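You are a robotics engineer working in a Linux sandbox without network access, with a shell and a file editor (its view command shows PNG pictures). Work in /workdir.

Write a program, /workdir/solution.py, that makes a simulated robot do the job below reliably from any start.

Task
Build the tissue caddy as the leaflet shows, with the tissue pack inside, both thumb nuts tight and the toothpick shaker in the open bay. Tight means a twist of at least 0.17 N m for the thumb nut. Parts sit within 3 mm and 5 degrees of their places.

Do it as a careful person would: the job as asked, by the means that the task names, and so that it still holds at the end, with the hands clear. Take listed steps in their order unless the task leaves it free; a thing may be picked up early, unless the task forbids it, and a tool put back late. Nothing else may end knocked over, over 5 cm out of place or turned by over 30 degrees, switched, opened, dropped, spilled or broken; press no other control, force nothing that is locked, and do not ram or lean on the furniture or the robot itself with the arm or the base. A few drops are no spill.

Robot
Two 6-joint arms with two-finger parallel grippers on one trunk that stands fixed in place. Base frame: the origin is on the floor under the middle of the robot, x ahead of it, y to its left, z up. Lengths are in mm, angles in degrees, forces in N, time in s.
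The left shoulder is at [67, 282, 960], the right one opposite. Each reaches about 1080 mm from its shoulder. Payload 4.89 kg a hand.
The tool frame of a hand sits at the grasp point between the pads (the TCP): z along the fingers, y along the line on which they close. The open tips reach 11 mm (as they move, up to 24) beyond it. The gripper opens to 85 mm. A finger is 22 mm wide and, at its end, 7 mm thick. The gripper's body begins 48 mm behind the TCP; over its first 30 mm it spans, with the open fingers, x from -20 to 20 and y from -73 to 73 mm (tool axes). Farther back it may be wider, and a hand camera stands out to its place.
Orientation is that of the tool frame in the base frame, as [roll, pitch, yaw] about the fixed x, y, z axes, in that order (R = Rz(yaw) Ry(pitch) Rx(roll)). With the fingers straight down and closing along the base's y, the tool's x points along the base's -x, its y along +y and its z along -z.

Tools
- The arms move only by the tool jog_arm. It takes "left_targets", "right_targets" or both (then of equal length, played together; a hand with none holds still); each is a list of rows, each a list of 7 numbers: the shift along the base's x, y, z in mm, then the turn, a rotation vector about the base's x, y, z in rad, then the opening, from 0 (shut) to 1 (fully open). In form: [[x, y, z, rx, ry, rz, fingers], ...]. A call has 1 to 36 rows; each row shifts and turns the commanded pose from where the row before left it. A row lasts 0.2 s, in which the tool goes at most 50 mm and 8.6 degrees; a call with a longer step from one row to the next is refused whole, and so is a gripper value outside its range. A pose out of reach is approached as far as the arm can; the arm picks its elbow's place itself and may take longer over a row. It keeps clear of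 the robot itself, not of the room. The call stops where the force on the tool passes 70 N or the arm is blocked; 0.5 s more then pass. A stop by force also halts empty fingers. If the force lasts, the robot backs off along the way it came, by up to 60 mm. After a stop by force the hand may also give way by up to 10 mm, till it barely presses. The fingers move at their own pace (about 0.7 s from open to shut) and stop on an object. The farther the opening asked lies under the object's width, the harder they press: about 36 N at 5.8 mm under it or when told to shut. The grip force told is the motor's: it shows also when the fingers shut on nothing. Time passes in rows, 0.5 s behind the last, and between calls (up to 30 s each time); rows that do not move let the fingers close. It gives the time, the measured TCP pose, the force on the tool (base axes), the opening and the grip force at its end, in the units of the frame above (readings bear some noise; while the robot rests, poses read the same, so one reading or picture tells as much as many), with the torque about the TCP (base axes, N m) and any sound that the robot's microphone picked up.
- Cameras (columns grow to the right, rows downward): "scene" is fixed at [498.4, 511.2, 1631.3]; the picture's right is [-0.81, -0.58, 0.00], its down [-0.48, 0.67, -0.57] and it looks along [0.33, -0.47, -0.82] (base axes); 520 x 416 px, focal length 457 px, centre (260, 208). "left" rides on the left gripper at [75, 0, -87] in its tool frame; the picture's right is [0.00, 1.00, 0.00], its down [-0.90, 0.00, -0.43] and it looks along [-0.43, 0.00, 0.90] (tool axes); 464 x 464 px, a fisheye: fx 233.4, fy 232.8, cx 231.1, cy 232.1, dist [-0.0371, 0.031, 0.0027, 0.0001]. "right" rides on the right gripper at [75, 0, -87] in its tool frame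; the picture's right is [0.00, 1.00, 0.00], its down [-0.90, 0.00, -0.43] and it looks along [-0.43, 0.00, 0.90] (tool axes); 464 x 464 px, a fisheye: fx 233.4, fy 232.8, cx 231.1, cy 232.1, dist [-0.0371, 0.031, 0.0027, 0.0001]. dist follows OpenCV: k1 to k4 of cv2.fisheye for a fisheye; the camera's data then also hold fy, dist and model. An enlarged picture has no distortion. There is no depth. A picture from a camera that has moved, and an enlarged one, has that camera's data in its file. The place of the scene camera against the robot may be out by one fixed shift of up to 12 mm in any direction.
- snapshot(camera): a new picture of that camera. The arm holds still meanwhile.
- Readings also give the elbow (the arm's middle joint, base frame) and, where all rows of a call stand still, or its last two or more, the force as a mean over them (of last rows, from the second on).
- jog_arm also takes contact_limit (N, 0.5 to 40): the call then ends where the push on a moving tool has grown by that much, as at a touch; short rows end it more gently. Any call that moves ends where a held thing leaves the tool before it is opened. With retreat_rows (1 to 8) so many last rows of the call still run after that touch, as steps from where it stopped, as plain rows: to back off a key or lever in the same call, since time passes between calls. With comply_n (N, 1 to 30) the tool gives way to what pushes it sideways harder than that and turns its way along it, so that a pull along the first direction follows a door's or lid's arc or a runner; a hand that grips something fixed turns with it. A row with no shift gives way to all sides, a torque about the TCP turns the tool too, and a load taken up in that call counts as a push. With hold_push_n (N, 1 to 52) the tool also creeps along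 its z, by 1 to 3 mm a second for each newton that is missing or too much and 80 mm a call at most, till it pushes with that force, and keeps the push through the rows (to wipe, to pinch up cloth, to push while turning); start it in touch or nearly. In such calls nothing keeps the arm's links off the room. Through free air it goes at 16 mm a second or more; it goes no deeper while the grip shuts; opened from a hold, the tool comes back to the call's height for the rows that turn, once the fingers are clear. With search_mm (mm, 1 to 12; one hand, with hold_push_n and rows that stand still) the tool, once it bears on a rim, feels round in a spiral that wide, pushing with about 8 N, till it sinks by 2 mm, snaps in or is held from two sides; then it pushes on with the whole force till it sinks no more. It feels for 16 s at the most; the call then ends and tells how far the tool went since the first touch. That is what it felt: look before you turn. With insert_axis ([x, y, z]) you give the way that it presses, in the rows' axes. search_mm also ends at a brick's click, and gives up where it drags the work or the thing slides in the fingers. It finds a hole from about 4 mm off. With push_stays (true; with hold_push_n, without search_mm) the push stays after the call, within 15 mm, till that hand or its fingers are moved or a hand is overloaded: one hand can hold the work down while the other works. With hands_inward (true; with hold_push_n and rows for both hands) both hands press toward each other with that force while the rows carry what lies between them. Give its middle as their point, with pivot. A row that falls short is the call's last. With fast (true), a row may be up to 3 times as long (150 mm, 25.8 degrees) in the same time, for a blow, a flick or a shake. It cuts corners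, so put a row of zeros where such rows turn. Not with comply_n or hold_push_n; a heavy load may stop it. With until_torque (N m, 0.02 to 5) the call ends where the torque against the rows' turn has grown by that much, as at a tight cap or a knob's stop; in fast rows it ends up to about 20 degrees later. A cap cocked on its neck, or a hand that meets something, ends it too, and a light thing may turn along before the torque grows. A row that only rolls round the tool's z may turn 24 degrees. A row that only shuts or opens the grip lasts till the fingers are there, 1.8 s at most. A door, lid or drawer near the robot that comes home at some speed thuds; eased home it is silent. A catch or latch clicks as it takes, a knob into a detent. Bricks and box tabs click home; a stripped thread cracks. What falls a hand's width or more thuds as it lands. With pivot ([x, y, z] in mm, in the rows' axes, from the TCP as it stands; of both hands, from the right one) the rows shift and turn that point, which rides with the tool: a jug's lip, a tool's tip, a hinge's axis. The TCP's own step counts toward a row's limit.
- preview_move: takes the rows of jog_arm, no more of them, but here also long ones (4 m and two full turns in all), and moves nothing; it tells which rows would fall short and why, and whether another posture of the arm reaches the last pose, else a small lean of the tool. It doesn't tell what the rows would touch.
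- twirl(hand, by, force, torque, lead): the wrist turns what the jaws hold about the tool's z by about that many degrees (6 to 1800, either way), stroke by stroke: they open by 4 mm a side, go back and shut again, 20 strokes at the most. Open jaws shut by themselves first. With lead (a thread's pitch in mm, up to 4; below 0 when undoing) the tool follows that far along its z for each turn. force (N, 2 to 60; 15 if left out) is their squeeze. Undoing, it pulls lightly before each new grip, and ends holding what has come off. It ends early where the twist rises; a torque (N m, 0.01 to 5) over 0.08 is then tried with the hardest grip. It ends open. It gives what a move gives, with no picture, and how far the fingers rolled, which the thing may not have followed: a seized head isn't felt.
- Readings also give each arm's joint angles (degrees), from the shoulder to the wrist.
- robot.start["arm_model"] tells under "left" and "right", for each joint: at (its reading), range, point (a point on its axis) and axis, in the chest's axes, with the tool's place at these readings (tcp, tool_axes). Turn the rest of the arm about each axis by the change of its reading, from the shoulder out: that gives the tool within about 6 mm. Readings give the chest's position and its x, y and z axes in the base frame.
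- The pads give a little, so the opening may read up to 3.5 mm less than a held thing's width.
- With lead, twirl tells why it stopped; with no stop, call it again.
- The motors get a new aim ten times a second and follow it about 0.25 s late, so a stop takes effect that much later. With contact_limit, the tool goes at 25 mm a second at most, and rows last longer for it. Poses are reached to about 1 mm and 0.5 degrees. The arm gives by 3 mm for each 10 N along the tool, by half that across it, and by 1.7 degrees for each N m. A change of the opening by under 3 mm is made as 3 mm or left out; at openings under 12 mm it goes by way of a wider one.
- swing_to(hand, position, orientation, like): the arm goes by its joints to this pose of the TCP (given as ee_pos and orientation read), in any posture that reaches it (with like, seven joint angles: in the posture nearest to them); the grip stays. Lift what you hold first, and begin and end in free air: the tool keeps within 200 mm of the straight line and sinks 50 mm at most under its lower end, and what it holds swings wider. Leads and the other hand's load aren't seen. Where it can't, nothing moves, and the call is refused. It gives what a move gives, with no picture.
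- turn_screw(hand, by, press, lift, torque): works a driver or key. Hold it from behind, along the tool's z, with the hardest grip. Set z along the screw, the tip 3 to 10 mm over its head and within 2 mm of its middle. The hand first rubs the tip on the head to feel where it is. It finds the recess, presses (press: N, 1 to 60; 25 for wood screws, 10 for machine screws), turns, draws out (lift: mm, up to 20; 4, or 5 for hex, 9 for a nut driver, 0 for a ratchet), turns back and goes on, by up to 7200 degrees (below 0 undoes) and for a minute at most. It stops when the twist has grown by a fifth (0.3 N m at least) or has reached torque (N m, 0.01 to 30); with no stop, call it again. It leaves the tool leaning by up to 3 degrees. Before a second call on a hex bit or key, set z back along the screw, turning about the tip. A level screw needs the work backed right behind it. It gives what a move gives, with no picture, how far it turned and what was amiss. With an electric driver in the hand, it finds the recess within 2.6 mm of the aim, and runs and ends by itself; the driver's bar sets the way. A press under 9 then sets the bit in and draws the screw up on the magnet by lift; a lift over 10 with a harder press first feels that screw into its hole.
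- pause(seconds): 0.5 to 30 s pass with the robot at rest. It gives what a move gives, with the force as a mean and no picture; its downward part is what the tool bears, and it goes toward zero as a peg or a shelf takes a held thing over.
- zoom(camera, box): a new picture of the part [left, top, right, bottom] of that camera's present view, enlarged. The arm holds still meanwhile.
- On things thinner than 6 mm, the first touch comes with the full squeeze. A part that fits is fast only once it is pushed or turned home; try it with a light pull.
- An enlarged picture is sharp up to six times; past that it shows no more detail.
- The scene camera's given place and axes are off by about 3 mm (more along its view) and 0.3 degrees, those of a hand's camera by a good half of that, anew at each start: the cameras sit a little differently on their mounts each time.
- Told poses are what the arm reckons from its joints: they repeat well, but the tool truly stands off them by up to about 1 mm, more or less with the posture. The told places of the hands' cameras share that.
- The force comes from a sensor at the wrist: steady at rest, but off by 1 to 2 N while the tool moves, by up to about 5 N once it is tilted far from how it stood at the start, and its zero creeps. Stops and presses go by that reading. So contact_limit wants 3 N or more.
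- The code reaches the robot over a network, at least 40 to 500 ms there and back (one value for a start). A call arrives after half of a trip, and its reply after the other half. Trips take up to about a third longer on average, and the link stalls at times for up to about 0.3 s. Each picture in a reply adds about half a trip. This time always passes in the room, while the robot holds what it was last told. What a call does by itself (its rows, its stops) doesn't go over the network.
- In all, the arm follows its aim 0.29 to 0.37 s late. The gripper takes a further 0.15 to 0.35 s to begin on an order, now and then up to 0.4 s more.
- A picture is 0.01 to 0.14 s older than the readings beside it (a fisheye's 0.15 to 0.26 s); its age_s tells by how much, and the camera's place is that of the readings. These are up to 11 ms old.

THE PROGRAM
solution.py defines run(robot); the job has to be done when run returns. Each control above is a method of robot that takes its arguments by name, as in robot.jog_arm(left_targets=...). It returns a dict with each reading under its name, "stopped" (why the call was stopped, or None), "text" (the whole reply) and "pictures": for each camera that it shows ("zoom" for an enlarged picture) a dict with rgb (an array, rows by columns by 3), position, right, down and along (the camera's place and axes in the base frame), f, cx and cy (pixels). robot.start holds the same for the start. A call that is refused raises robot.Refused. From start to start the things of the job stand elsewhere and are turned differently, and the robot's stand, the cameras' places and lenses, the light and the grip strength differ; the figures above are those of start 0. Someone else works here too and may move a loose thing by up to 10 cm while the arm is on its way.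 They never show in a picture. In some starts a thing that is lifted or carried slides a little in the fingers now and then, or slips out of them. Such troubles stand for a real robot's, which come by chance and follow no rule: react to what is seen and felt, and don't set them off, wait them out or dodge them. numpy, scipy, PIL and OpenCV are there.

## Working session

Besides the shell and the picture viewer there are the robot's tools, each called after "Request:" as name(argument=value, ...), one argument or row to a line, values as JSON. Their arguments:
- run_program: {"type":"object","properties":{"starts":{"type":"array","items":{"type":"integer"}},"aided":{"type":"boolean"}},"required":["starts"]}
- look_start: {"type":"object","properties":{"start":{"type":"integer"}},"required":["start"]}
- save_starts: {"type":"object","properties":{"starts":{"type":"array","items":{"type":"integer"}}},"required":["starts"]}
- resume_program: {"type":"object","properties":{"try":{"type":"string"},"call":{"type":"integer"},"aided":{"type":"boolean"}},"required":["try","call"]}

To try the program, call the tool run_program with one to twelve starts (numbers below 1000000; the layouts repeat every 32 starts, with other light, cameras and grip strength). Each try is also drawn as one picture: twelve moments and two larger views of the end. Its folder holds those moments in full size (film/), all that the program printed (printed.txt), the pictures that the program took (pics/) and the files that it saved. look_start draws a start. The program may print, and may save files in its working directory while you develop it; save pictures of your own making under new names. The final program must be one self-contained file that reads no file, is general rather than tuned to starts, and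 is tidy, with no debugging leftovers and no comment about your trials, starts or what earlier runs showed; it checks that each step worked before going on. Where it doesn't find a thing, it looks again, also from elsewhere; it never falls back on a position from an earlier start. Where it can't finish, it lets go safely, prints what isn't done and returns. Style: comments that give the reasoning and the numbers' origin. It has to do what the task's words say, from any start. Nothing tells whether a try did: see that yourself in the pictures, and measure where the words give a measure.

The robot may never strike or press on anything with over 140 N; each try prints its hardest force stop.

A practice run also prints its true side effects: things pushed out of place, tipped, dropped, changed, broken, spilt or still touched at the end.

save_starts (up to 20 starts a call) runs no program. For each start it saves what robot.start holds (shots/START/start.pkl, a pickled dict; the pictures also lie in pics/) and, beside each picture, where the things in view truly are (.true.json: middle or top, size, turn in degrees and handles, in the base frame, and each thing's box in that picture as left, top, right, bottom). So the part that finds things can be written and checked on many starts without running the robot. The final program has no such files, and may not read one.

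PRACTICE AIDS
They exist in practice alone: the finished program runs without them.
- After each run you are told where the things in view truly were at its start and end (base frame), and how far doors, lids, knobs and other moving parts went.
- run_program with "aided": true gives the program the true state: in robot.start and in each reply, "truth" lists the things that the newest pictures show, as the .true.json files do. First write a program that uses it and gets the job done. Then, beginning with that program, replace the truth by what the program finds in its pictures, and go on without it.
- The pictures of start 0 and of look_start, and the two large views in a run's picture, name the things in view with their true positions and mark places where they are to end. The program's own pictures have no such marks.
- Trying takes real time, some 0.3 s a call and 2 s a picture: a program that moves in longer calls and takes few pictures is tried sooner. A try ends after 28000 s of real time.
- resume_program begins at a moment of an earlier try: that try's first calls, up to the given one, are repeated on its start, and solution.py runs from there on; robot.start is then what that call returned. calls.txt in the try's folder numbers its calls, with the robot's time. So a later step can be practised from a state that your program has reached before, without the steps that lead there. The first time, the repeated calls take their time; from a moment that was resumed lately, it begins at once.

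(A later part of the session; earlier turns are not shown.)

```bash
cd /workdir; cat src/e_bench.py
```

```text
# --------------------------------------------------------------------------------------------
# The things on the table, and keeping track of them
# --------------------------------------------------------------------------------------------

ONE_WAY, HALF_TURN, FULL_TURN = range(1), range(0, 180, 6), range(0, 360, 6)


def over_table(shape, pose):
    return pose[2, 3] + shape.span(pose[2, :3])[0] - TABLE


def on_table(pose):
    return place(*pose[:2, 3], TABLE, yaw_of(pose))


def laid(shape, pose, up, spot):
    """The pose, turned till the shape's direction up is upright and moved to a spot on the table."""
    pose = aligning(pose[:3, :3] @ up, Z) @ pose
    return shift(*(spot[:2] - carry(pose, shape.middle)[:2]), -over_table(shape, pose)) @ pose


@dataclasses.dataclass(eq=False)
class Thing:
    """A thing, how it is handled, and where it is: free, or on a carrier (a hand or a thing)."""

    name: str
    shape: Shape
    yaws: range = ONE_WAY  # the turns that a search tries; just one for a round thing
    levels: tuple = (0,)  # how high over the table its underside may rest
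    falls: tuple = ()  # the turn vectors that lay it down, in the ways that it can lie
    grips: list = ()  # where the fingertips may end, each with the hand's yaw
    width: float = 0.0  # between the pads
    opening: float = 0.0  # of the jaws that come for it
    release: float = 0.0  # the opening that lets it go in the caddy, where room is short
    play: tuple = (10, 1, 10, 0.02, 10, 0.02)  # in the pads it can slide and swing, but only in their plane
    limits: tuple = (1, 1, 2, 1, 1, 1)  # how exactly it is lined up: a third of its clearance or so
    short_of: float = 0.0  # how far above its seat it is let go
    slack: float = 3.0  # how far from its seat it may seem to be: more if its outline is vague
    top: Shape = None  # what shows of it in its seat, where that isn't its shape
    body: Shape = None  # what shows of it when it may have fallen, likewise
    carrier: object = None
    local: np.ndarray = None  # its pose on the carrier; None till it is found
    origin: np.ndarray = None  # where it was last picked up
    failed: tuple = ()  # the grasps that haven't taken hold of it since then
    seat: np.ndarray = None  # where on the frame it is bound for
    watched_from: tuple = ()  # the hand poses from which it was measured over that seat
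    misses: int = 0  # how often it has been tried beside that measure

    @property
    def pose(self):
        return self.local if self.carrier is None else self.carrier.pose @ self.local

    @property
    def middle(self):
        return carry(self.pose, self.shape.middle)

    @property
    def round(self):
        return self.yaws == ONE_WAY

    @property
    def up(self):
        """Which of its own directions points up, in the rest that is nearest to its pose."""
        up = self.pose[2, :3]
        if self.round and abs(up[2]) < 0.9:
            return up
        axis = np.abs(up).argmax() if self.falls else 2
        return np.eye(3)[axis] * np.sign(up[axis])

    @property
    def fallen(self):
        return self.up[2] < 1

    def points(self):
        return carry(self.pose, self.shape.corners)

    def rests(self, level, fallen=True):
        """Its poses at rest over x = y = 0, each with the turns about the vertical to try."""
        ways = [(np.zeros(3), self.yaws)]
        ways += [(fall, ONE_WAY if self.round and 180 in fall else FULL_TURN) for fall in self.falls if fallen]
        return [(shift(z=level) @ laid(self.shape, turn(fall), turn(fall)[2, :3], np.zeros(2)), yaws)
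                for fall, yaws in ways]

    def lookalikes(self):
        """The poses at rest that distant pictures can't tell from its present one."""
        shape, poses = self.body or self.shape, []
        height = over_table(shape, self.pose)
        if not self.round:  # the pack's section is nearly square
            rolled = [self.pose @ shift(*shape.middle) @ turn(X * roll) @ shift(*-shape.middle)
                      for roll in range(0, 360, 90)]
            return [shift(z=height - over_table(shape, pose)) @ pose for pose in rolled]
        coloured = (shape.edges[:, 0].min(0) + shape.edges[:, 0].max(0)) / 2  # this much has been found
        for rest, yaws in self.rests(min(self.levels, key=lambda level: abs(level - height))):
            for yaw in range(0, 360, 360 if yaws == ONE_WAY else 45):
                pose = turn(Z * (math.degrees(math.atan2(*self.pose[1::-1, 2])) + yaw)) @ rest
                poses.append(shift(*(carry(self.pose, coloured) - carry(pose, coloured))[:2]) @ pose)
        return poses

    def put_at(self, pose, carrier=None):
        self.carrier, self.local = carrier, pose if carrier is None else inv(carrier.pose) @ pose

    def seen_at(self, pose):
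        """Takes over a fitted pose, less the small errors in height and tilt of a thing at rest."""
        self.put_at(pose, self.carrier)
        if self.carrier is None and angle_between(pose[2, :3], self.up) < 2:
            for level in self.levels:
                if abs(over_table(self.shape, pose) - level) < 3:
                    self.local = shift(z=level) @ laid(self.shape, pose, self.up, self.middle)


def both_ways(point):
    """A grip with the camera on either side."""
    return [(point, 0), (point, 180)]


def all_ways(height):
    return [((0, 0, height), yaw) for yaw in range(0, 360, 15)]


def new_panel(kind):
    """A panel that is gripped by its faces, at the middle of its top edge."""
    # Neighbours in the rack stand 27 mm apart, which leaves room for jaws opened to 19 mm. Beside
    # the pack there is no room for a finger to open, so a long panel is let go with the tips 5 mm
    # above the pack and slides the last 14 mm alone. The grooves leave 0.7 mm across and 1.3 mm along.
    depth, short_of = (20, 14) if kind == "long" else (25, 0)
    yaw_limit = min(0.28, math.degrees(0.36 / PANEL_LENGTHS[kind]))
    return Thing(f"{kind} panel", PANELS[kind], HALF_TURN, falls=(X * 90,),
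                 grips=both_ways((0, 0, PANEL_HEIGHT - depth)), width=5, opening=19, release=14,
                 play=(10, 0.3, 10, 0.02, 10, 0.1), limits=(0.3, 0.18, 1, 0.22, 0.3, yaw_limit), short_of=short_of)


class Bench:
    """The two arms and what they know of the table."""

    def __init__(self, robot):
        self.link = Link(robot)
        self.arms = [Arm(self.link, "left"), Arm(self.link, "right")]
        posts = [((x, y, RIM - 26), yaw) for x in POST_XS for y in (-POST_Y, POST_Y) for yaw in range(0, 360, 90)]
        self.frame = Thing("frame", FRAME, FULL_TURN, (2,), grips=posts, width=16, opening=36)
        self.rack = Thing("rack", FULL_RACK, range(-90, 90, 6))
        # The lid is wider than the jaws open: one finger goes into its slot. Only on its stand is
        # there room for the fingertips to reach past it.
        strips = [grip for y in (32, -32) for z in (-8, 1.6) for grip in both_ways((0, y, z))]
        self.lid = Thing("lid", LID, HALF_TURN, (LID_REST, 0), grips=strips, width=36, opening=52, release=46,
                         play=(10, 1, 4, 1, 6, 0.3), limits=(0.4, 0.4, 1, 0.4, 0.4, 0.25), slack=5)
        self.pack = Thing("tissue pack", PACK, HALF_TURN, falls=(X * 90, Y * 90), grips=both_ways((0, 0, 22)),
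                          width=56, opening=74, release=66, limits=(0.6, 0.6, 1, 0.6, 0.6, 1), slack=6)
        self.shaker = Thing("shaker", SHAKER, levels=(0, LID_TOP), falls=(Y * 89,), width=40, opening=56, release=47,
                            grips=all_ways(56) + all_ways(70), limits=(0.5, 0.5, 1, 0.4, 0.4, 5), slack=6,
                            top=SHAKER_CAP)
        # A nut may land on the table, the frame's base, the pack or the lid.
        self.nuts = [Thing("thumb nut", NUT, levels=(0, FLOOR, FLOOR + PACK_HEIGHT, LID_TOP),
                           falls=(Y * 44, Y * 84, Y * 180), grips=all_ways(2), width=23, opening=38, release=33,
                           limits=(0.3, 0.3, 1, 0.4, 0.4, 5), body=NUT_BODY) for _ in STUDS]
        self.leaflet, self.stand = Thing("leaflet", LEAFLET), Thing("lid's stand", LID_STAND)
        self.panels = []
        self.edge, self.ends = None, None  # the x of the table's front, and the y of its right and left ends
        self.doubted = set()  # the things to look for after a mishap

    def things(self):
        return [self.frame, self.rack, self.lid, self.pack, self.shaker, *self.nuts,
                *self.panels, self.leaflet, self.stand]

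    def solids(self, *skipped):
        return [(thing.shape, thing.pose) for thing in self.things()
                if thing.local is not None and thing not in skipped]

    def carried(self, carrier):
        return [thing for thing in self.things() if thing.carrier is carrier]

    def other(self, arm):
        return self.arms[arm is self.arms[0]]

    def nearer_arm(self, point):
        return max(self.arms, key=lambda arm: arm.side * point[1])

    def viewer(self, point):
        """The empty hand that is best placed to look at a point, with the other out of its way."""
        arm = self.nearer_arm(point)
        arm = self.other(arm) if self.carried(arm) else arm
        self.park(self.other(arm))
        return arm

    def photograph(self, arm, points, margin=8):
        return arm.photograph(points, [self.other(arm).solid()], margin)

    def travel(self, arm, goal, rest=1):
        """Goes to a pose by way of a height at which hand and load clear every thing."""
        start, loads = arm.pose, self.carried(arm)
        below = np.concatenate([gripper(arm.width).corners] + [
            carry(shift(z=SLIDE) @ load.local, load.shape.corners) for load in loads])
        hang = max(-(below @ pose[2, :3]).min() for pose in (start, goal))
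        tops = [carry(pose, shape.corners)[:, 2].max() for shape, pose in self.solids(self.leaflet, *loads)
                if over_table(shape, pose) < 60]
        height = max([TABLE + FLOOR + SHAKER_HEIGHT] + tops) + (5 if loads else 12) + hang
        vias = [shift(z=height - pose[2, 3]) @ pose for pose in (start, goal) if pose[2, 3] < height - 1]
        # A thing that can roll would go a long way if it fell at speed.
        arm.expect(arm.move(*vias, goal, speed=24 if any(load.round for load in loads) else 42, rest=rest))

    def park(self, arm):
        """Out of the other arm's way: short of the table, unless there is a load that could drop."""
        goal = hand_pose((self.edge + 110, arm.side * 420, 980) if self.carried(arm) else (520, arm.side * 400, 1000))
        if distance(arm.pose, goal) > 5:
            self.travel(arm, goal, rest=0)

    def view(self, arm, pose, points):
        """A picture of some points from an empty hand, taken as near to a pose as it gets."""
        if arm.pose[2, 3] > TABLE + 170:  # lower down, opening fingers could touch something
            arm.opening = 85
        self.travel(arm, arm.drawn_in(pose), rest=2)
        return self.photograph(arm, points)

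    def overview(self, attempt):
        """A picture of each half of the table; later attempts look from other places."""
        x, y, lean = ((755, 210, 7), (690, 110, 18), (800, 330, 5), (800, 110, 0))[attempt]
        return [self.view(self.viewer((x, side * y)), hand_pose((x, side * y, 1110), 0, -Y * lean),
                          [(i, side * j, TABLE) for i in (570, 1060) for j in (-90, 510)]) for side in (1, -1)]

    def look_around(self, point, reach):
        """Pictures from two sides of all that lies within some reach of a point on the table."""
        arm, point = self.viewer(point), np.r_[point[:2], TABLE + 30]
        corners = [point + (i, j, 0) for i in (-reach, reach) for j in (-reach, reach)]
        bearing = arm.posture(hand_pose(point))[2]
        return [self.view(arm, view_pose(point, bearing + 180 + side, 62, 200 + reach / 2), corners)
                for side in (-55, 55)]

    def search(self, thing, pictures, fallen=True):
        """Looks for a thing at rest, away from where the others are known to be."""
        contents, shape = self.carried(thing), fallen and thing.body or thing.shape
        others = self.solids(thing, self.stand, *contents)
        if contents:
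            shape = Shape(shape.pieces + [Piece(carry(part.local, piece.corners)) for part in contents
                                          for piece in part.shape.pieces])
        rests = [rest for level in thing.levels[:None if fallen else 1] for rest in thing.rests(level, fallen)]
        for fit in locate(shape, rests, pictures, others, ((self.edge + 4, 1120), self.ends + [6, -6])):
            gap = clearance(thing.shape, fit.pose, others)
            if gap > -6 and (gap < 3 or over_table(thing.shape, fit.pose) < thing.levels[0] + 4):  # it can't float
                thing.carrier = None
                thing.seen_at(fit.pose)
                return True
        return False

    def survey(self):
        """Finds the table's edges and every thing on it."""
        for attempt in range(4):
            pictures = self.overview(attempt)
            if not attempt:
                self.edge, self.ends = table_edges(pictures)
                # A wall stands 110 mm beyond the right end, and the forearm is 60 mm in radius.
                self.arms[1].least_y = self.ends[0] - 20
            for thing in (self.frame, self.lid, self.rack, self.leaflet, self.pack, self.shaker, *self.nuts):
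                if thing is self.leaflet:  # its drawings of the small parts must not be taken for them
                    thing.put_at(find_leaflet(pictures, self.solids(thing)))
                elif thing.local is None:
                    self.search(thing, pictures, fallen=False)
            if self.lid.local is not None:
                self.stand.put_at(self.lid.pose @ shift(z=-LID_REST))
            missing = [thing.name for thing in self.things() if thing.local is None and thing is not self.leaflet]
            if not missing:
                return
        raise Trouble("not found: " + ", ".join(missing))

    def read_rack(self):
        """Finds which panel stands in which slot."""
        arm = self.viewer(self.rack.middle)
        azimuth = 180 + (yaw_of(self.rack.pose) + 90) % 180 - 90
        pictures = [self.view(arm, view_pose(carry(self.rack.pose, (0, y, 40)), azimuth, 72, 270),
                              carry(self.rack.pose, FULL_RACK.corners * [1.7, 1, 1])) for y in (-55, 55)]
        kinds, slots, fit = sort_panels(self.rack.pose, pictures)
        if fit.share < 0.7:  # a panel of the wrong kind leaves its ends without edges
            self.doubted.add(self.rack)
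            raise Trouble("the panels in the rack can't be made out")
        self.rack.put_at(on_table(fit.pose))  # two views from above tell heights poorly
        self.rack.shape, self.panels = RACK, [new_panel(kind) for kind in kinds]
        for panel, slot in zip(self.panels, slots):
            panel.put_at(self.rack.pose @ slot, self.rack)

    def calibrate(self):
        """Finds each camera's true seat on its hand from four views of the frame."""
        for arm in self.arms[::-1]:
            self.park(self.other(arm))
            middle = carry(self.frame.pose, (0, 0, 30))
            bearing = arm.posture(hand_pose(middle))[2]
            pictures = [self.view(arm, view_pose(middle, bearing + 180 + side, 70, span), self.frame.points())
                        for side, span in ((-90, 210), (0, 210), (0, 380), (90, 210))]
            # From afar the frame looks much the same from either end; here its middle posts tell.
            guess = best_fit(FRAME, either_way(self.frame.pose), ON_TABLE, pictures, self.solids(self.frame), (14, 5))
            fit = Fit(FRAME, on_table(guess.pose), (30, 30, 0.3, 0.1, 0.1, 30))
            error = (2, 2, 3, 0.2, 0.2, 0.2)  # the told seat is out by about this much
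            mount = fit_outlines([fit], pictures, self.solids(self.frame), shaky=pictures, shake=error)
            if fit.share < 0.7:
                raise Trouble("the frame can't be measured")
            arm.mount = arm.mount @ mount
            self.frame.seen_at(fit.pose)

    def look_at(self, thing, arm, shape=None, loose=ON_TABLE, widths=(24, 12, 5, 2)):
        """Fits a resting thing to one close picture; gives False if it isn't where it was."""
        picture = self.photograph(arm, thing.points(), margin=14)
        shape = shape or (thing.fallen and thing.body) or thing.shape
        fit = best_fit(shape, [thing.pose], loose, [picture], self.solids(thing), widths)
        if fit.share < 0.45 or fit.count < 10:
            return False
        if thing.round and abs(thing.up[2]) == 1:  # it has no turn of its own
            fit.pose[:3, :3] = thing.pose[:3, :3]
        thing.seen_at(fit.pose)
        return True

    def recognise(self, thing, pictures):
        """Tries where a thing was last, where it was taken from and where it was bound for."""
        guesses = [(thing.body or thing.shape, pose) for pose in (thing.pose, thing.origin) if pose is not None]
        if thing.seat is not None:
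            guesses.append((thing.top or thing.shape, self.frame.pose @ thing.seat))
        fits, may_tilt = [], thing not in (self.frame, self.rack)
        # A free pose can always take in some stray edges, so it has to win by a tenth and by 20 points.
        for loose, trust, strays in [(ON_TABLE, 1.0, 0)] + [(ANY_WAY, 0.9, 20)] * may_tilt:
            for shape, guess in guesses:
                fit = best_fit(shape, [guess], loose, pictures, self.solids(thing), (14, 7, 3, 2))
                if fit.share > 0.5 and fit.count >= 20:
                    fits.append((fit.count * fit.share * trust - strays, fit))
        if not fits:
            return False
        fit = max(fits, key=lambda pair: pair[0])[1]
        if distance(fit.pose, thing.pose) > 8:
            thing.carrier = None
        thing.seen_at(fit.pose)
        if may_tilt and clearance(thing.shape, thing.pose, self.solids(thing)) > 4:  # nothing props it up
            rest = laid(thing.shape, thing.pose, thing.up, thing.middle)
            fit = best_fit(fit.shape, [rest], ON_TABLE, pictures, self.solids(thing), (14, 7, 3, 2))
            thing.seen_at(fit.pose)
        return fit.share > 0.5

    def hidden_share(self, thing, pose, *more):
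        """How much of a thing can't be made out from the camera of a hand at this pose."""
        eye, points = carry(pose, CAMERA_ON_HAND[:3, 3]), carry(thing.pose, thing.shape.skin)
        return obscured(eye, points, self.solids(thing) + list(more), thing.shape.colour).mean()

    def close_views(self, thing):
        """Three close pictures of a thing, from sides as far apart as reach and sight allow."""
        arm, options, pictures = self.viewer(thing.middle), [], []
        for azimuth in range(0, 360, 30):
            for elevation in (55, 75):
                pose = arm.drawn_in(view_pose(thing.middle, azimuth, elevation, 290))
                if arm.reaches(pose, 2) and clearance(gripper(85), pose, self.solids()) > 20:
                    cost = 2 * self.hidden_share(thing, pose) + elevation / 100
                    options.append((cost, unit(carry(pose, CAMERA_ON_HAND[:3, 3]) - thing.middle), pose))
        for _ in range(3 if options else 0):
            _, side, pose = min(options, key=lambda option: option[0])
            options = [(cost + 3 * max(0, side @ other - 0.5), other, at) for cost, other, at in options]
            pictures.append(self.view(arm, pose, thing.points()))
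        return pictures

    def examine(self, thing):
        """Tells from close pictures how a round thing or the pack has come to rest."""
        shape, pictures = thing.body or thing.shape, self.close_views(thing)
        fits = [best_fit(shape, [guess], ON_TABLE, pictures, self.solids(thing), (20, 10, 5, 3))
                for guess in thing.lookalikes()]
        fits = [fit for fit in fits if fit.share > 0.35 and right_way_round(shape, fit.pose, pictures)]
        if fits:
            thing.seen_at(max(fits, key=lambda fit: fit.count * fit.share).pose)
        return bool(fits)

    def find_again(self, thing):
        """Looks for a thing that may have been moved or have fallen: nearby, then everywhere."""
        reach = 110 + thing.shape.size / 2  # somebody may move a thing by up to 100 mm
        plain = not (thing.round or thing is self.pack)
        for attempt in range(5):
            pictures = self.overview(attempt - 1) if attempt else self.look_around(thing.middle, reach)
            for find in (self.search,) if attempt else (self.recognise, self.search):
                if find(thing, pictures) and (plain or self.near_seat(thing) or self.examine(thing)):
                    return
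        raise Trouble(f"the {thing.name} is lost")

    def near_seat(self, thing):
        """Within 10 mm, a nut is on its stud and the shaker or pack in its bay: there is no room beside them."""
        return thing.seat is not None and distance(thing.pose, self.frame.pose @ thing.seat) < 10
```

```bash
cd /workdir; cat src/f_handling.py
```

```text
# --------------------------------------------------------------------------------------------
# Picking things up, setting them down and sliding the frame
# --------------------------------------------------------------------------------------------

LEANS = (0, -10, 10, -20, 20, -30, 30, -38, 38)  # a leaning hand reaches farther than an upright one
DROP = 3.0  # a thing that is tipped over is let go this high over its new rest


@dataclasses.dataclass(eq=False)
class Grasp:
    """A way to hold a thing."""

    pose: np.ndarray  # the tool's, on the thing
    width: float  # between the pads
    opening: float  # of the jaws that come for it
    cost: float

    def like(self, other):
        """Whether both put the fingertips in much the same places."""
        own, others = (carry(grasp.pose, Z * tip_reach(grasp.width)) for grasp in (self, other))
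        return np.linalg.norm(own - others) < 8 and abs(self.pose[:3, 1] @ other.pose[:3, 1]) > 0.9


def leaning(point, yaw, lean, width):
    """A hand with its fingertips at a point, leaned about the closing line with the pads no lower for it."""
    raised = np.add(point, Z * 11 * abs(math.sin(math.radians(lean))))
    return hand_pose(raised, yaw) @ turn(Y * lean) @ shift(z=-tip_reach(width))


def usual_grasps(thing, leans=LEANS):
    """Grasps from over a thing's top; best are an upright hand and a deep grip, which outlasts a slide."""
    deepest = min(point[2] for point, _ in thing.grips)
    return [Grasp(leaning(point, yaw, lean, thing.width), thing.width, thing.opening,
                  abs(lean) + 2 * (point[2] - deepest)) for point, yaw in thing.grips for lean in leans]


def pinches(thing, ups, closing, leans):
    """Grasps across a fallen thing that keep the pads' corners off the table, with either of ups up."""
    width, grasps = np.ptp(thing.shape.span(closing)), []
    askew = thing.round and abs(closing[2]) > 0.1  # a round thing is held best across its axis
    for lean in leans * int(width < 75):
        approach = -carry(turn(closing * lean), ups[0])
        # The tips go a little past the middle, but 50 mm deep at the most: there the fingers' links close in.
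        depth = min(8, thing.shape.span(approach)[0] - thing.shape.middle @ approach + 50)
        tips = thing.shape.middle + depth * approach + Z * 2 * (thing.shape is NUT)
        # So that even a nut is held well enough, it may drop the last 3 mm into its new rest.
        for up, gap in zip(ups, (1.6, 1.6 - DROP)):
            corner = tips @ up - 11 * np.linalg.norm(np.cross(approach, up))
            tips = tips + up * max(0, thing.shape.span(up)[0] + gap - corner)
        for across in (closing, -closing):
            pose = shift(*(tips - tip_reach(width) * approach))
            pose[:3, :3] = np.column_stack([np.cross(across, approach), across, approach])
            grasps.append(Grasp(pose, width, min(width + 16, 85), abs(lean) + 45 * askew))
    return grasps


def level_directions(thing):
    """The directions that are level in a fallen thing's rest and that the jaws may close along."""
    if thing.round:
        across = X if thing.up[2] == -1 else unit(np.cross(thing.up, Z))
        return [carry(turn(thing.up * yaw), across) for yaw in range(0, 360, 30)]
    return [axis for axis in (X, Y, Z) if not axis @ thing.up]


def carrying_grasps(thing):
    """Grasps to move a thing just as it lies."""
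    if thing.fallen:
        grasps = [grasp for closing in level_directions(thing)[:6]
                  for grasp in pinches(thing, [thing.up], closing, LEANS)]
    else:
        grasps = usual_grasps(thing)
    # With the pads a little to one side, the hand also gets at a nut that lies against something.
    return grasps + [Grasp(grasp.pose @ shift(x=side), grasp.width, grasp.opening, grasp.cost + 40)
                     for grasp in grasps for side in (-5, 5) if thing.shape is NUT]


def next_ups(thing):
    """The ways up that lead a fallen thing toward upright, each by a quarter turn at the most."""
    if thing.up[2] > -0.9 and np.ptp(thing.shape.span(unit(np.cross(thing.up, Z)))) < 75:
        return [Z]
    return level_directions(thing) if thing.round else [X, -X]


def passing_grasps(panel):
    """Grasps by the edges of a flat panel that leave the middle of its top edge to the other hand."""
    ways = [(X, Z * -17)] + [(Z, X * x) for x in (52, -52) if abs(x) < panel.shape.span(X)[1]]
    return [dataclasses.replace(grasp, pose=shift(*aside) @ grasp.pose) for closing, aside in ways
            for grasp in pinches(panel, [panel.up], closing, (0,)) if grasp.pose[:3, 0] @ aside > 0]


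def squared(thing, arm):
    """A gripped thing's pose once the pads have turned its sides flat against them."""
    closing, pivot = arm.pose[:3, 1], carry(arm.pose, Z * 14)
    side = closing @ thing.pose[:3, :3] * [1, 1, 0] if thing.round else arm.grasp.pose[:3, 1]
    if np.linalg.norm(side) < 0.95:  # a round thing that is held by its ends has no such sides
        return thing.pose
    side = thing.pose[:3, :3] @ side
    return shift(*pivot) @ aligning(side, closing) @ shift(*-pivot) @ thing.pose


def laid_at(thing, spot):
    """Poses for a thing on a spot: turned much as it is now, or any way if it has fallen."""
    yaws = range(0, 360, 30) if thing.fallen and thing.up[2] > -1 else (0, -30, 30)
    return [laid(thing.shape, turn(Z * yaw) @ thing.pose, thing.up, spot) for yaw in yaws]


def footprint(points):
    """Points round the outline of a thing's shadow on the table, 12 mm apart at the most."""
    ring = cv2.approxPolyDP(cv2.convexHull(np.float32(points[:, :2])), 1.0, True)[:, 0]
    return np.concatenate([np.linspace(a, b, math.ceil(np.linalg.norm(b - a) / 12), endpoint=False)
                           for a, b in zip(ring, np.roll(ring, 1, 0))])


def cheapest_ways(tolls, home):
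    """The cost from one cell of a grid to each other, and a function that gives the cells on the way."""
    cells, links = np.arange(tolls.size).reshape(tolls.shape), []
    for step in np.ndindex(3, 3, 3):
        here = cells[1:-1, 1:-1, 1:-1].ravel()
        there = np.roll(cells, np.subtract(step, 1), (0, 1, 2))[1:-1, 1:-1, 1:-1].ravel()
        free = np.isfinite(tolls.flat[there]) & (here != there)
        links.append((tolls.flat[there[free]] * math.dist(step, (1, 1, 1)), here[free], there[free]))
    prices, heres, theres = map(np.concatenate, zip(*links))
    costs, before = dijkstra(csr_matrix((prices, (heres, theres)), (tolls.size,) * 2), indices=home,
                             return_predecessors=True)

    def way_to(cell):
        return [cell] if cell == home else way_to(before[cell]) + [cell]

    return costs.reshape(tolls.shape), way_to


class Handler(Bench):
    """Moves things about."""

    def room_for_hand(self, pose, opening, *skipped):
        """The hand's gap to the things; below 0 also where it comes within 1.5 mm of the table."""
        hand = gripper(opening)
        if over_table(hand, pose) < 1.5 or over_table(hand, pose @ shift(z=-15)) < 10:
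            return -1.0
        return clearance(hand, pose, self.solids(*skipped))

    def choose_grasp(self, thing, grasps, goals, release=None, ignored=None, start=None, arms=None):
        """The best (arm, grasp, goal) that works where the thing is and at one of its goals, or None.

        A goal is a list of the poses that the thing passes through."""
        start, options = thing.pose if start is None else start, []
        for arm in arms or self.arms:
            for grasp in grasps:
                here = start @ grasp.pose
                if not (arm.reaches(here, 12) and arm.reaches(shift(z=70) @ here)):
                    continue
                doubt = 4 * sum(map(grasp.like, thing.failed)) ** 2  # one failure may be chance
                for goal in goals:
                    poses = [pose @ grasp.pose for pose in goal]
                    if arm.reaches(poses[-1]) and all(arm.reaches(shift(z=70) @ pose) for pose in poses):
                        rolls = [arm.posture(pose)[1] for pose in [here] + poses]
                        if np.abs(np.diff(rolls[1:])).max(initial=0) < 90:
                            # An easy wrist and the nearer arm are better.
                            cost = grasp.cost + np.abs(rolls).max() / 15 - arm.side * here[1, 3] / 25
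                            options.append((cost + doubt, arm, grasp, goal))
        best, least = None, np.inf
        for cost, arm, grasp, goal in sorted(options, key=lambda option: option[0]):
            if cost >= least:
                break
            stages = [(start, grasp.opening), (goal[-1], release or grasp.opening)]
            stages += [(pose, grasp.width) for pose in goal[:-1:2]]
            room, contents = 30, self.carried(thing)
            if thing is self.frame:
                own = [(thing.shape, np.eye(4))] + [(part.shape, part.local) for part in contents]
                room = 4 + clearance(gripper(grasp.opening), grasp.pose, own)
            for pose, opening in stages:
                if room > 1:
                    room = min(room, self.room_for_hand(pose @ grasp.pose, opening, thing, ignored, *contents))
            cost += 3 * max(0, 10 - room)
            if room > 1 and cost < least:
                best, least = (arm, grasp, goal), cost
        return best

    def grip(self, thing, choose):
        """Closes a hand on a thing where choose() says; gives (arm, goal), or None without a grasp."""
        for attempt in range(4):
            choice = choose()
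            if not choice:
                return None
            arm, grasp, goal = choice
            self.doubted.add(thing)
            self.park(self.other(arm))
            before, arm.grasp, arm.opening = thing.pose, grasp, grasp.opening
            self.travel(arm, before @ grasp.pose @ shift(z=-100))
            if not self.look_at(thing, arm) and self.hidden_share(thing, arm.pose) < 0.6:
                self.doubted.add(thing.carrier)
                raise Trouble(f"the {thing.name} isn't where it was")
            if distance(before, thing.pose) > 10 or angle_between(before[:3, 0], thing.pose[:3, 0]) > 6:
                continue
            pose = thing.pose @ grasp.pose
            arm.expect(arm.move(pose @ shift(z=-45), rest=1))
            if not arm.move(pose, speed=5, contact_limit=5):
                arm.set_opening(grasp.width - 7)  # which gives the full squeeze
                # The jaws have centred it, and somebody may have moved it as they came. A hand that only
                # moves it about needn't look: from a steep lean it wouldn't make a nut's face out anyway.
                face = NUT_FACE if thing in self.nuts else None
                rough = thing.fallen or face and angle_between(pose[:3, 2], -Z) > 25
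                if arm.holds() and (rough or self.look_at(thing, arm, face, ON_LEVEL) or attempt > 1):
                    if distance(thing.pose @ grasp.pose, arm.pose) < 6:
                        thing.origin, thing.seat, thing.failed = thing.pose, None, ()
                        thing.put_at(thing.pose if thing is self.frame else squared(thing, arm), arm)
                        return arm, goal
            thing.failed += (grasp,)
            arm.set_opening(grasp.opening)
            arm.move(arm.pose @ shift(z=-100))
        raise Trouble(f"the {thing.name} can't be gripped")

    def lift(self, arm):
        """Slowly and straight up, so that the thing takes nothing along."""
        arm.expect(arm.move(shift(z=24) @ arm.pose, speed=8))

    def release(self, arm, thing, opening, carrier=None):
        thing.put_at(thing.pose, carrier)
        arm.set_opening(opening)
        arm.expect(arm.move(shift(z=30) @ arm.pose, speed=15))

    def lower(self, arm, depth, limit=4, pace=3):
        """Goes straight down till something is touched; gives how far the tool went."""
        height, count = arm.pose[2, 3], math.ceil(depth / pace)
        arm.jog([np.r_[0, 0, -depth / count, 0, 0, 0]] * count, contact_limit=limit)
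        if self.carried(arm) and not arm.holds():
            raise Trouble(f"the {arm.name} hand lost what it held")
        return height - arm.pose[2, 3]

    def free_spots(self, thing, keep_clear=()):
        """Places on the table where a thing has room around it and both hands can't miss it."""
        solids = self.solids(thing) + list(keep_clear)
        others = np.concatenate([carry(pose, shape.skin)[:, :2] for shape, pose in solids])
        radius, spots = np.linalg.norm((thing.points() - thing.middle)[:, :2], axis=1).max(), []
        across = np.clip(self.ends + [radius + 60, -radius - 25], -480, 480)  # a hand can't lean toward the wall
        for spot in table_grid((self.edge + radius + 25, 860), across, TABLE, 20).reshape(-1, 3):
            room = np.linalg.norm(others - spot[:2], axis=1).min() - radius
            inside = any(shape.gap(pose, spot + Z * 14) < 0 for shape, pose in solids)
            if room > 25 and not inside and max(arm.posture(hand_pose(spot + Z * 100))[0] for arm in self.arms) > 40:
                spots.append((np.linalg.norm(spot[:2] - thing.pose[:2, 3]) + 8 * max(0, 60 - room), spot))
        return [spot for _, spot in sorted(spots, key=lambda pair: pair[0])]

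    def set_down(self, arm, thing, goal):
        """Lowers a held thing that is near its goal onto the table, and sees where it has come to rest."""
        arm.expect(arm.move(shift(z=SLIDE + 4) @ goal @ inv(thing.local), speed=20))
        self.lower(arm, SLIDE + 7)
        self.release(arm, thing, arm.grasp.opening)
        thing.put_at(goal)
        arm.expect(arm.move(arm.drawn_in(arm.pose @ shift(z=-60))))
        self.find_again(thing)

    def carry_to(self, arm, thing, goal):
        """Takes a held thing to its goal: straight where the way is free, else over the other things."""
        self.park(self.other(arm))
        end = shift(z=SLIDE + 4) @ goal @ inv(thing.local)
        if not all(clearance(thing.shape, pose @ thing.local, self.solids(thing)) > 12
                   and self.room_for_hand(pose, arm.width, thing) > 12 for pose in arm.between(arm.pose, end, 15, 8)):
            self.travel(arm, end)
        self.set_down(arm, thing, goal)

    def put_away(self, arm, thing):
        """Frees a hand: what it holds goes to the nearest free place that it can get to."""
        for spot in self.free_spots(thing):
            for goal in laid_at(thing, spot):
                pose = shift(z=DROP) @ goal @ inv(thing.local)
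                if (arm.reaches(pose) and arm.reaches(shift(z=70) @ pose)
                        and self.room_for_hand(pose, arm.grasp.opening, thing) > 5):
                    return self.carry_to(arm, thing, goal)
        raise Trouble(f"there is no place to put the {thing.name} down")

    def small_things(self, *skipped):
        """The loose things that can be lifted out of the way."""
        return [thing for thing in (*self.nuts, self.shaker, self.pack)
                if thing.carrier is None and thing not in skipped]

    def open_grasps(self, thing, *ignored):
        """The grasps to move a thing by for which a hand has both reach and room."""
        poses = {grasp: thing.pose @ grasp.pose for grasp in carrying_grasps(thing)}
        return [grasp for grasp, pose in poses.items()
                if any(arm.reaches(pose, 12) and arm.reaches(shift(z=70) @ pose) for arm in self.arms)
                and self.room_for_hand(pose, grasp.opening, thing, *ignored) > 1]

    def set_aside(self, thing, keep_clear=(), suits=lambda pose: True, waiting=()):
        """Moves a thing to a free, handy place on the table, after what is in the hand's way."""
        def choose():
            grasps = self.open_grasps(thing)
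            choices = (self.choose_grasp(thing, grasps, [[goal] for goal in laid_at(thing, spot) if suits(goal)])
                       for spot in self.free_spots(thing, keep_clear)[::3] if grasps)
            return next(filter(None, choices), None)

        for other in [] if self.open_grasps(thing) else self.small_things(thing, *waiting):
            if grasps := self.open_grasps(thing, other):
                hands = [(gripper(grasp.opening), thing.pose @ grasp.pose) for grasp in grasps]
                self.set_aside(other, [*keep_clear, *hands], waiting=(thing, *waiting))
                break
        held = self.grip(thing, choose)
        if held:
            arm, (goal,) = held
            self.lift(arm)
            self.carry_to(arm, thing, goal)
        elif not (self.drag(thing) or self.make_room(thing)):
            raise Trouble(f"there is no way to move the {thing.name}")

    def ways_out(self, thing):
        """Straight ways along the table that bring a thing into the open, the best first."""
        others, ways = self.solids(thing), []
        gap = clearance(thing.shape, thing.pose, others)
        for azimuth in range(0, 360, 15):
            way = []
            for length in range(10, 160, 10):
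                way.append(shift(*length * heading(azimuth)) @ thing.pose)
                room, middle = clearance(thing.shape, way[-1], others, 60), carry(way[-1], thing.shape.middle)
                if room < min(gap - 1, 5) or middle[0] < self.edge + thing.shape.size / 2:
                    break
                reach = max(arm.posture(hand_pose(middle))[0] for arm in self.arms)
                ways += [(room + min(reach, 30) / 2 - length / 10, way[:])] * int(room > gap + 5)
        return [way for _, way in sorted(ways, key=lambda pair: -pair[0])]

    def drag(self, thing):
        """Slides a flat thing that no finger fits beside, with the shut fingertips pressed on its top.

        Gives False if it can't: a round thing would roll, and a tall or steep one would topple."""
        top = thing.middle + Z * np.ptp(thing.shape.span(thing.up)) / 2
        if thing.round or top[2] > TABLE + 58 or angle_between(thing.pose[2, :3], thing.up) > 20:
            return False
        grasps = [Grasp(inv(thing.pose) @ leaning(top, yaw, lean, 0), 0, 0, abs(lean))
                  for yaw in range(0, 360, 30) for lean in LEANS[:5]]
        choices = (self.choose_grasp(thing, grasps, [way]) for way in self.ways_out(thing)[:12])
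        if not (choice := next(filter(None, choices), None)):
            return False
        arm, grasp, way = choice
        self.doubted.add(thing)
        self.park(self.other(arm))
        self.travel(arm, shift(z=100) @ thing.pose @ grasp.pose)
        arm.set_opening(0)
        arm.expect(arm.move(shift(z=15) @ thing.pose @ grasp.pose, speed=20))
        self.lower(arm, 20)
        arm.expect(arm.move(way[-1] @ inv(thing.pose) @ arm.pose, speed=5, hold_push_n=4))
        arm.expect(arm.move(arm.drawn_in(shift(z=70) @ arm.pose), speed=15))
        thing.put_at(way[-1])
        self.find_again(thing)
        return True

    def choose_tipping(self, thing, start):
        """An (arm, grasp, goal) that tips a fallen thing over on the spot, one rest nearer to upright.

        The hand takes it leaning one way and lets go leaning the other way. It can lean by 53
        degrees with its camera on top, and by 37 with the camera underneath."""
        for up in next_ups(thing) * int(over_table(thing.shape, start) < 1):
            angle, closing = angle_between(thing.up, up), unit(np.cross(thing.up, up))
            grasps = pinches(thing, [thing.up, up], closing, (0.41 * angle, 0.59 * angle))
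            goal = shift(z=DROP) @ laid(thing.shape, start, up, carry(start, thing.shape.middle))
            if choice := self.choose_grasp(thing, grasps, [[goal]], start=start):
                return choice
        return None

    def stand_up(self, thing):
        """Tips a fallen thing till it is upright, first moving it if it has no room for that."""
        for _ in range(6):
            if not thing.fallen:
                return
            if held := self.grip(thing, lambda: self.choose_tipping(thing, thing.pose)):
                arm, (goal,) = held
                self.lift(arm)
                self.set_down(arm, thing, shift(z=-DROP) @ goal)
            else:
                self.set_aside(thing, suits=lambda pose: self.choose_tipping(thing, pose))
        raise Trouble(f"the {thing.name} can't be set upright")

    def plan_passing(self, panel, goals):
        """Ways to hand a flat panel over: (giver, its grasp, the panel's pose, the taker's choice).

        The hands meet over a free place if they reach one, each leaning by 45 degrees toward the other."""
        plans, spots = [], sorted(self.free_spots(panel), key=lambda spot: abs(spot[1]))[:40:4]
        spots += [np.array([self.edge + x, y, TABLE]) for x in (190, 130) for y in (0, -120, 120)]
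        for giver in self.arms:
            top, face = unit(Z - Y * giver.side), unit(Z + Y * giver.side) * panel.up[1]
            turned = np.eye(4)
            turned[:3, :3] = np.column_stack([np.cross(face, top), face, top])
            for pinch in passing_grasps(panel):
                hand = [(gripper(pinch.opening), pinch.pose)]
                grasps = [grasp for grasp in usual_grasps(panel) if clearance(gripper(30), grasp.pose, hand) > 5]
                for meeting in (shift(*spot + Z * 200) @ turned for spot in spots):
                    if giver.reaches(meeting @ pinch.pose, 30) and (choice := self.choose_grasp(
                            panel, grasps, goals, panel.release, start=meeting, arms=[self.other(giver)])):
                        plans.append((giver, pinch, meeting, choice))
                        break
        return plans

    def hand_over(self, panel, goals):
        """Gets a flat panel into a grasp that suits one of its goals; gives (arm, goal) like grip.

        One hand can take it by its edges only, which is too weak a hold to turn it upright."""
        def choose(start):
            choices = (self.choose_grasp(panel, [pinch], [[meeting]], start=start, arms=[giver])
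                       for giver, pinch, meeting, _ in plans)
            return next(filter(None, choices), None)

        for _ in range(3):
            plans = self.plan_passing(panel, goals)
            if held := self.grip(panel, lambda: choose(panel.pose)):
                break
            self.set_aside(panel, suits=choose)
        else:
            raise Trouble(f"the {panel.name} can't be handed over")
        giver, (meeting,) = held
        taker, taker.grasp, goal = next(plan[3] for plan in plans if plan[2] is meeting)
        self.lift(giver)
        self.travel(giver, meeting @ inv(panel.local))
        pose, taker.opening = panel.pose @ taker.grasp.pose, 30
        self.travel(taker, pose @ shift(z=-70))
        if not taker.move(pose, speed=5, contact_limit=5):
            taker.set_opening(0)
            if taker.holds():
                panel.put_at(taker.pose @ inv(taker.grasp.pose), taker)
        holder, empty = panel.carrier, self.other(panel.carrier)
        empty.set_opening(empty.grasp.opening)
        empty.expect(empty.move(empty.pose @ shift(z=-90), speed=15))
        self.park(empty)
        self.travel(holder, hand_pose(holder.pose[:3, 3], yaw_and_lean(holder.pose)[0]))
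        if holder is giver:
            raise Trouble(f"the {panel.name} wasn't taken over")
        return taker, goal

    def awkwardness(self, places, spare=16):
        """How far a hand must lean to work on a frame at these (x, y, yaw); inf beyond 20 degrees.

        The arm on the rack's side must reach the panels' seats, and the other one the rest."""
        first, worst = self.nearer_arm(self.rack.middle), 0
        seats = [(first, seat, True) for seats in PANEL_SEATS.values() for seat in seats]
        seats += [(self.other(first), seat, True) for seat in (PACK_SEAT, SHAKER_SEAT)]
        seats += [(self.other(first), shift(*at), False) for at in STUDS]
        turns = np.exp(1j * np.radians(places[..., 2]))
        for arm, seat, may_lean in seats:
            out = places[..., 0] + 1j * places[..., 1] + turns * complex(*seat[:2, 3]) - complex(*arm.base[:2])
            lack = np.abs(out) + spare - arm.upright_reach(TABLE + 170)  # a hand hovers that high
            gain = arm.hand * np.abs((out / np.abs(out) / turns / complex(*seat[:2, 0])).real) * may_lean
            worst = np.maximum(worst, np.degrees(lack / (gain + 1e-6)))
        return np.where(worst <= 20, worst, np.inf)

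    def plan_slide(self, shunned=None):
        """The easiest way for the frame to a place where it can be worked on, away from a shunned thing.

        Gives its poses on the way and the loose things that stand in that way."""
        start, loose = self.frame.pose, self.small_things(shunned)[::-1]
        steps = np.stack(np.meshgrid(np.arange(-40, 6), np.arange(-22, 23), np.arange(-12, 13), indexing="ij"), -1)
        places = steps * (10, 10, 8) + level_place(start)
        home = np.flatnonzero(~steps.any(-1))[0]
        middles, turns = places[..., 0] + 1j * places[..., 1], np.exp(1j * np.radians(places[..., 2]))
        overhang = self.edge + 119 * np.abs(turns.real) + 54 * np.abs(turns.imag) - middles.real
        tolls, cramped, gaps = np.where(overhang > 20, np.inf, 1.0), 0, {}
        for thing in self.things():
            if self.frame not in (thing, thing.carrier) and thing.local is not None:
                gap = np.full(middles.shape, np.inf)
                for point in footprint(thing.points()):
                    local = (complex(*point) - middles) / turns
                    beyond = np.array([np.abs(local.real) - 119, np.abs(local.imag) - 54])
                    gap = np.minimum(gap, np.hypot(*beyond.clip(0)) + beyond.max(0).clip(max=0))
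                # 14 mm covers the errors of the survey and the frame's give in the jaws.
                gaps[thing] = gap - min(14, gap.flat[home] - 1 if thing is shunned else max(gap.flat[home] - 1, 0.1))
                tolls += np.where(gaps[thing] < 0, 2.5 if thing in loose else np.inf, np.maximum(0, 2 - gap / 15))
                cramped += np.where(gaps[thing] < 0, 3, np.maximum(0, 40 - gap) / 8)
        costs, way_to = cheapest_ways(tolls, home)
        costs += cramped + np.abs(steps[..., 2]) / 2 + 12 * np.sqrt(self.awkwardness(places))
        costs += np.where(overhang > -5, np.inf, np.maximum(0, overhang + 20) / 4)
        if shunned:  # the lid needs 40 mm to fall flat, and an open finger needs less
            costs[gaps[shunned] < 45] = np.inf
        if np.isinf(costs.min()):
            raise Trouble("there is no place to slide the frame to")
        way = way_to(costs.argmin())
        poses = [place(x, y, TABLE, yaw) for x, y, yaw in places.reshape(-1, 3)[way]]
        return poses, [thing for thing in loose if thing in gaps and gaps[thing].flat[way].min() < 0]

    def slide_frame(self, shunned=None):
        """Clears the frame's way, and slides it as far along as one grasp allows; gives where it is bound for.

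        It is held by a post, or by a panel once those are in. Lifted so, it would swing down in
        the pads, so it stays on the table."""
        def choose():
            poses, blocking = self.plan_slide(shunned)
            grasps = usual_grasps(self.frame) + [
                dataclasses.replace(grasp, pose=panel.local @ grasp.pose)
                for panel in self.panels if panel.carrier is self.frame for grasp in usual_grasps(panel)]
            for count in range(len(poses), 3 * (len(poses) > 3), -3):  # a part of the way is a gain, too
                if choice := not blocking and self.choose_grasp(self.frame, grasps, [poses[:count]]):
                    return choice
            return None

        poses, blocking = self.plan_slide(shunned)
        for _ in range(6):
            if blocking:
                self.set_aside(blocking[0], [(FRAME, pose) for pose in poses], waiting=(shunned,))
                poses, blocking = self.plan_slide(shunned)
        if held := len(poses) > 1 and self.grip(self.frame, choose):
            arm, way = held
            arm.glide([pose @ inv(self.frame.local) for pose in way[1:]])
            self.release(arm, self.frame, arm.grasp.opening)
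            self.find_again(self.frame)
        return poses[-1]

    def bring_frame(self):
        """Slides the frame to where the hands reach all its seats from above."""
        enough = 0
        for _ in range(6):
            if self.awkwardness(level_place(self.frame.pose), 11) <= enough:  # a slide ends within 5 mm of its aim
                return
            enough = self.awkwardness(level_place(self.slide_frame())) + 3
        raise Trouble("the frame can't be brought within reach")

    def make_room(self, thing):
        """Slides the frame away from a thing that lies or leans against it; gives False if it doesn't."""
        if (over_table(thing.shape, thing.pose) > FLOOR - 2
                or clearance(thing.shape, thing.pose, [(self.frame.shape, self.frame.pose)]) > 25):
            return False
        self.doubted.add(thing)
        self.slide_frame(thing)
        self.find_again(thing)
        return True
```

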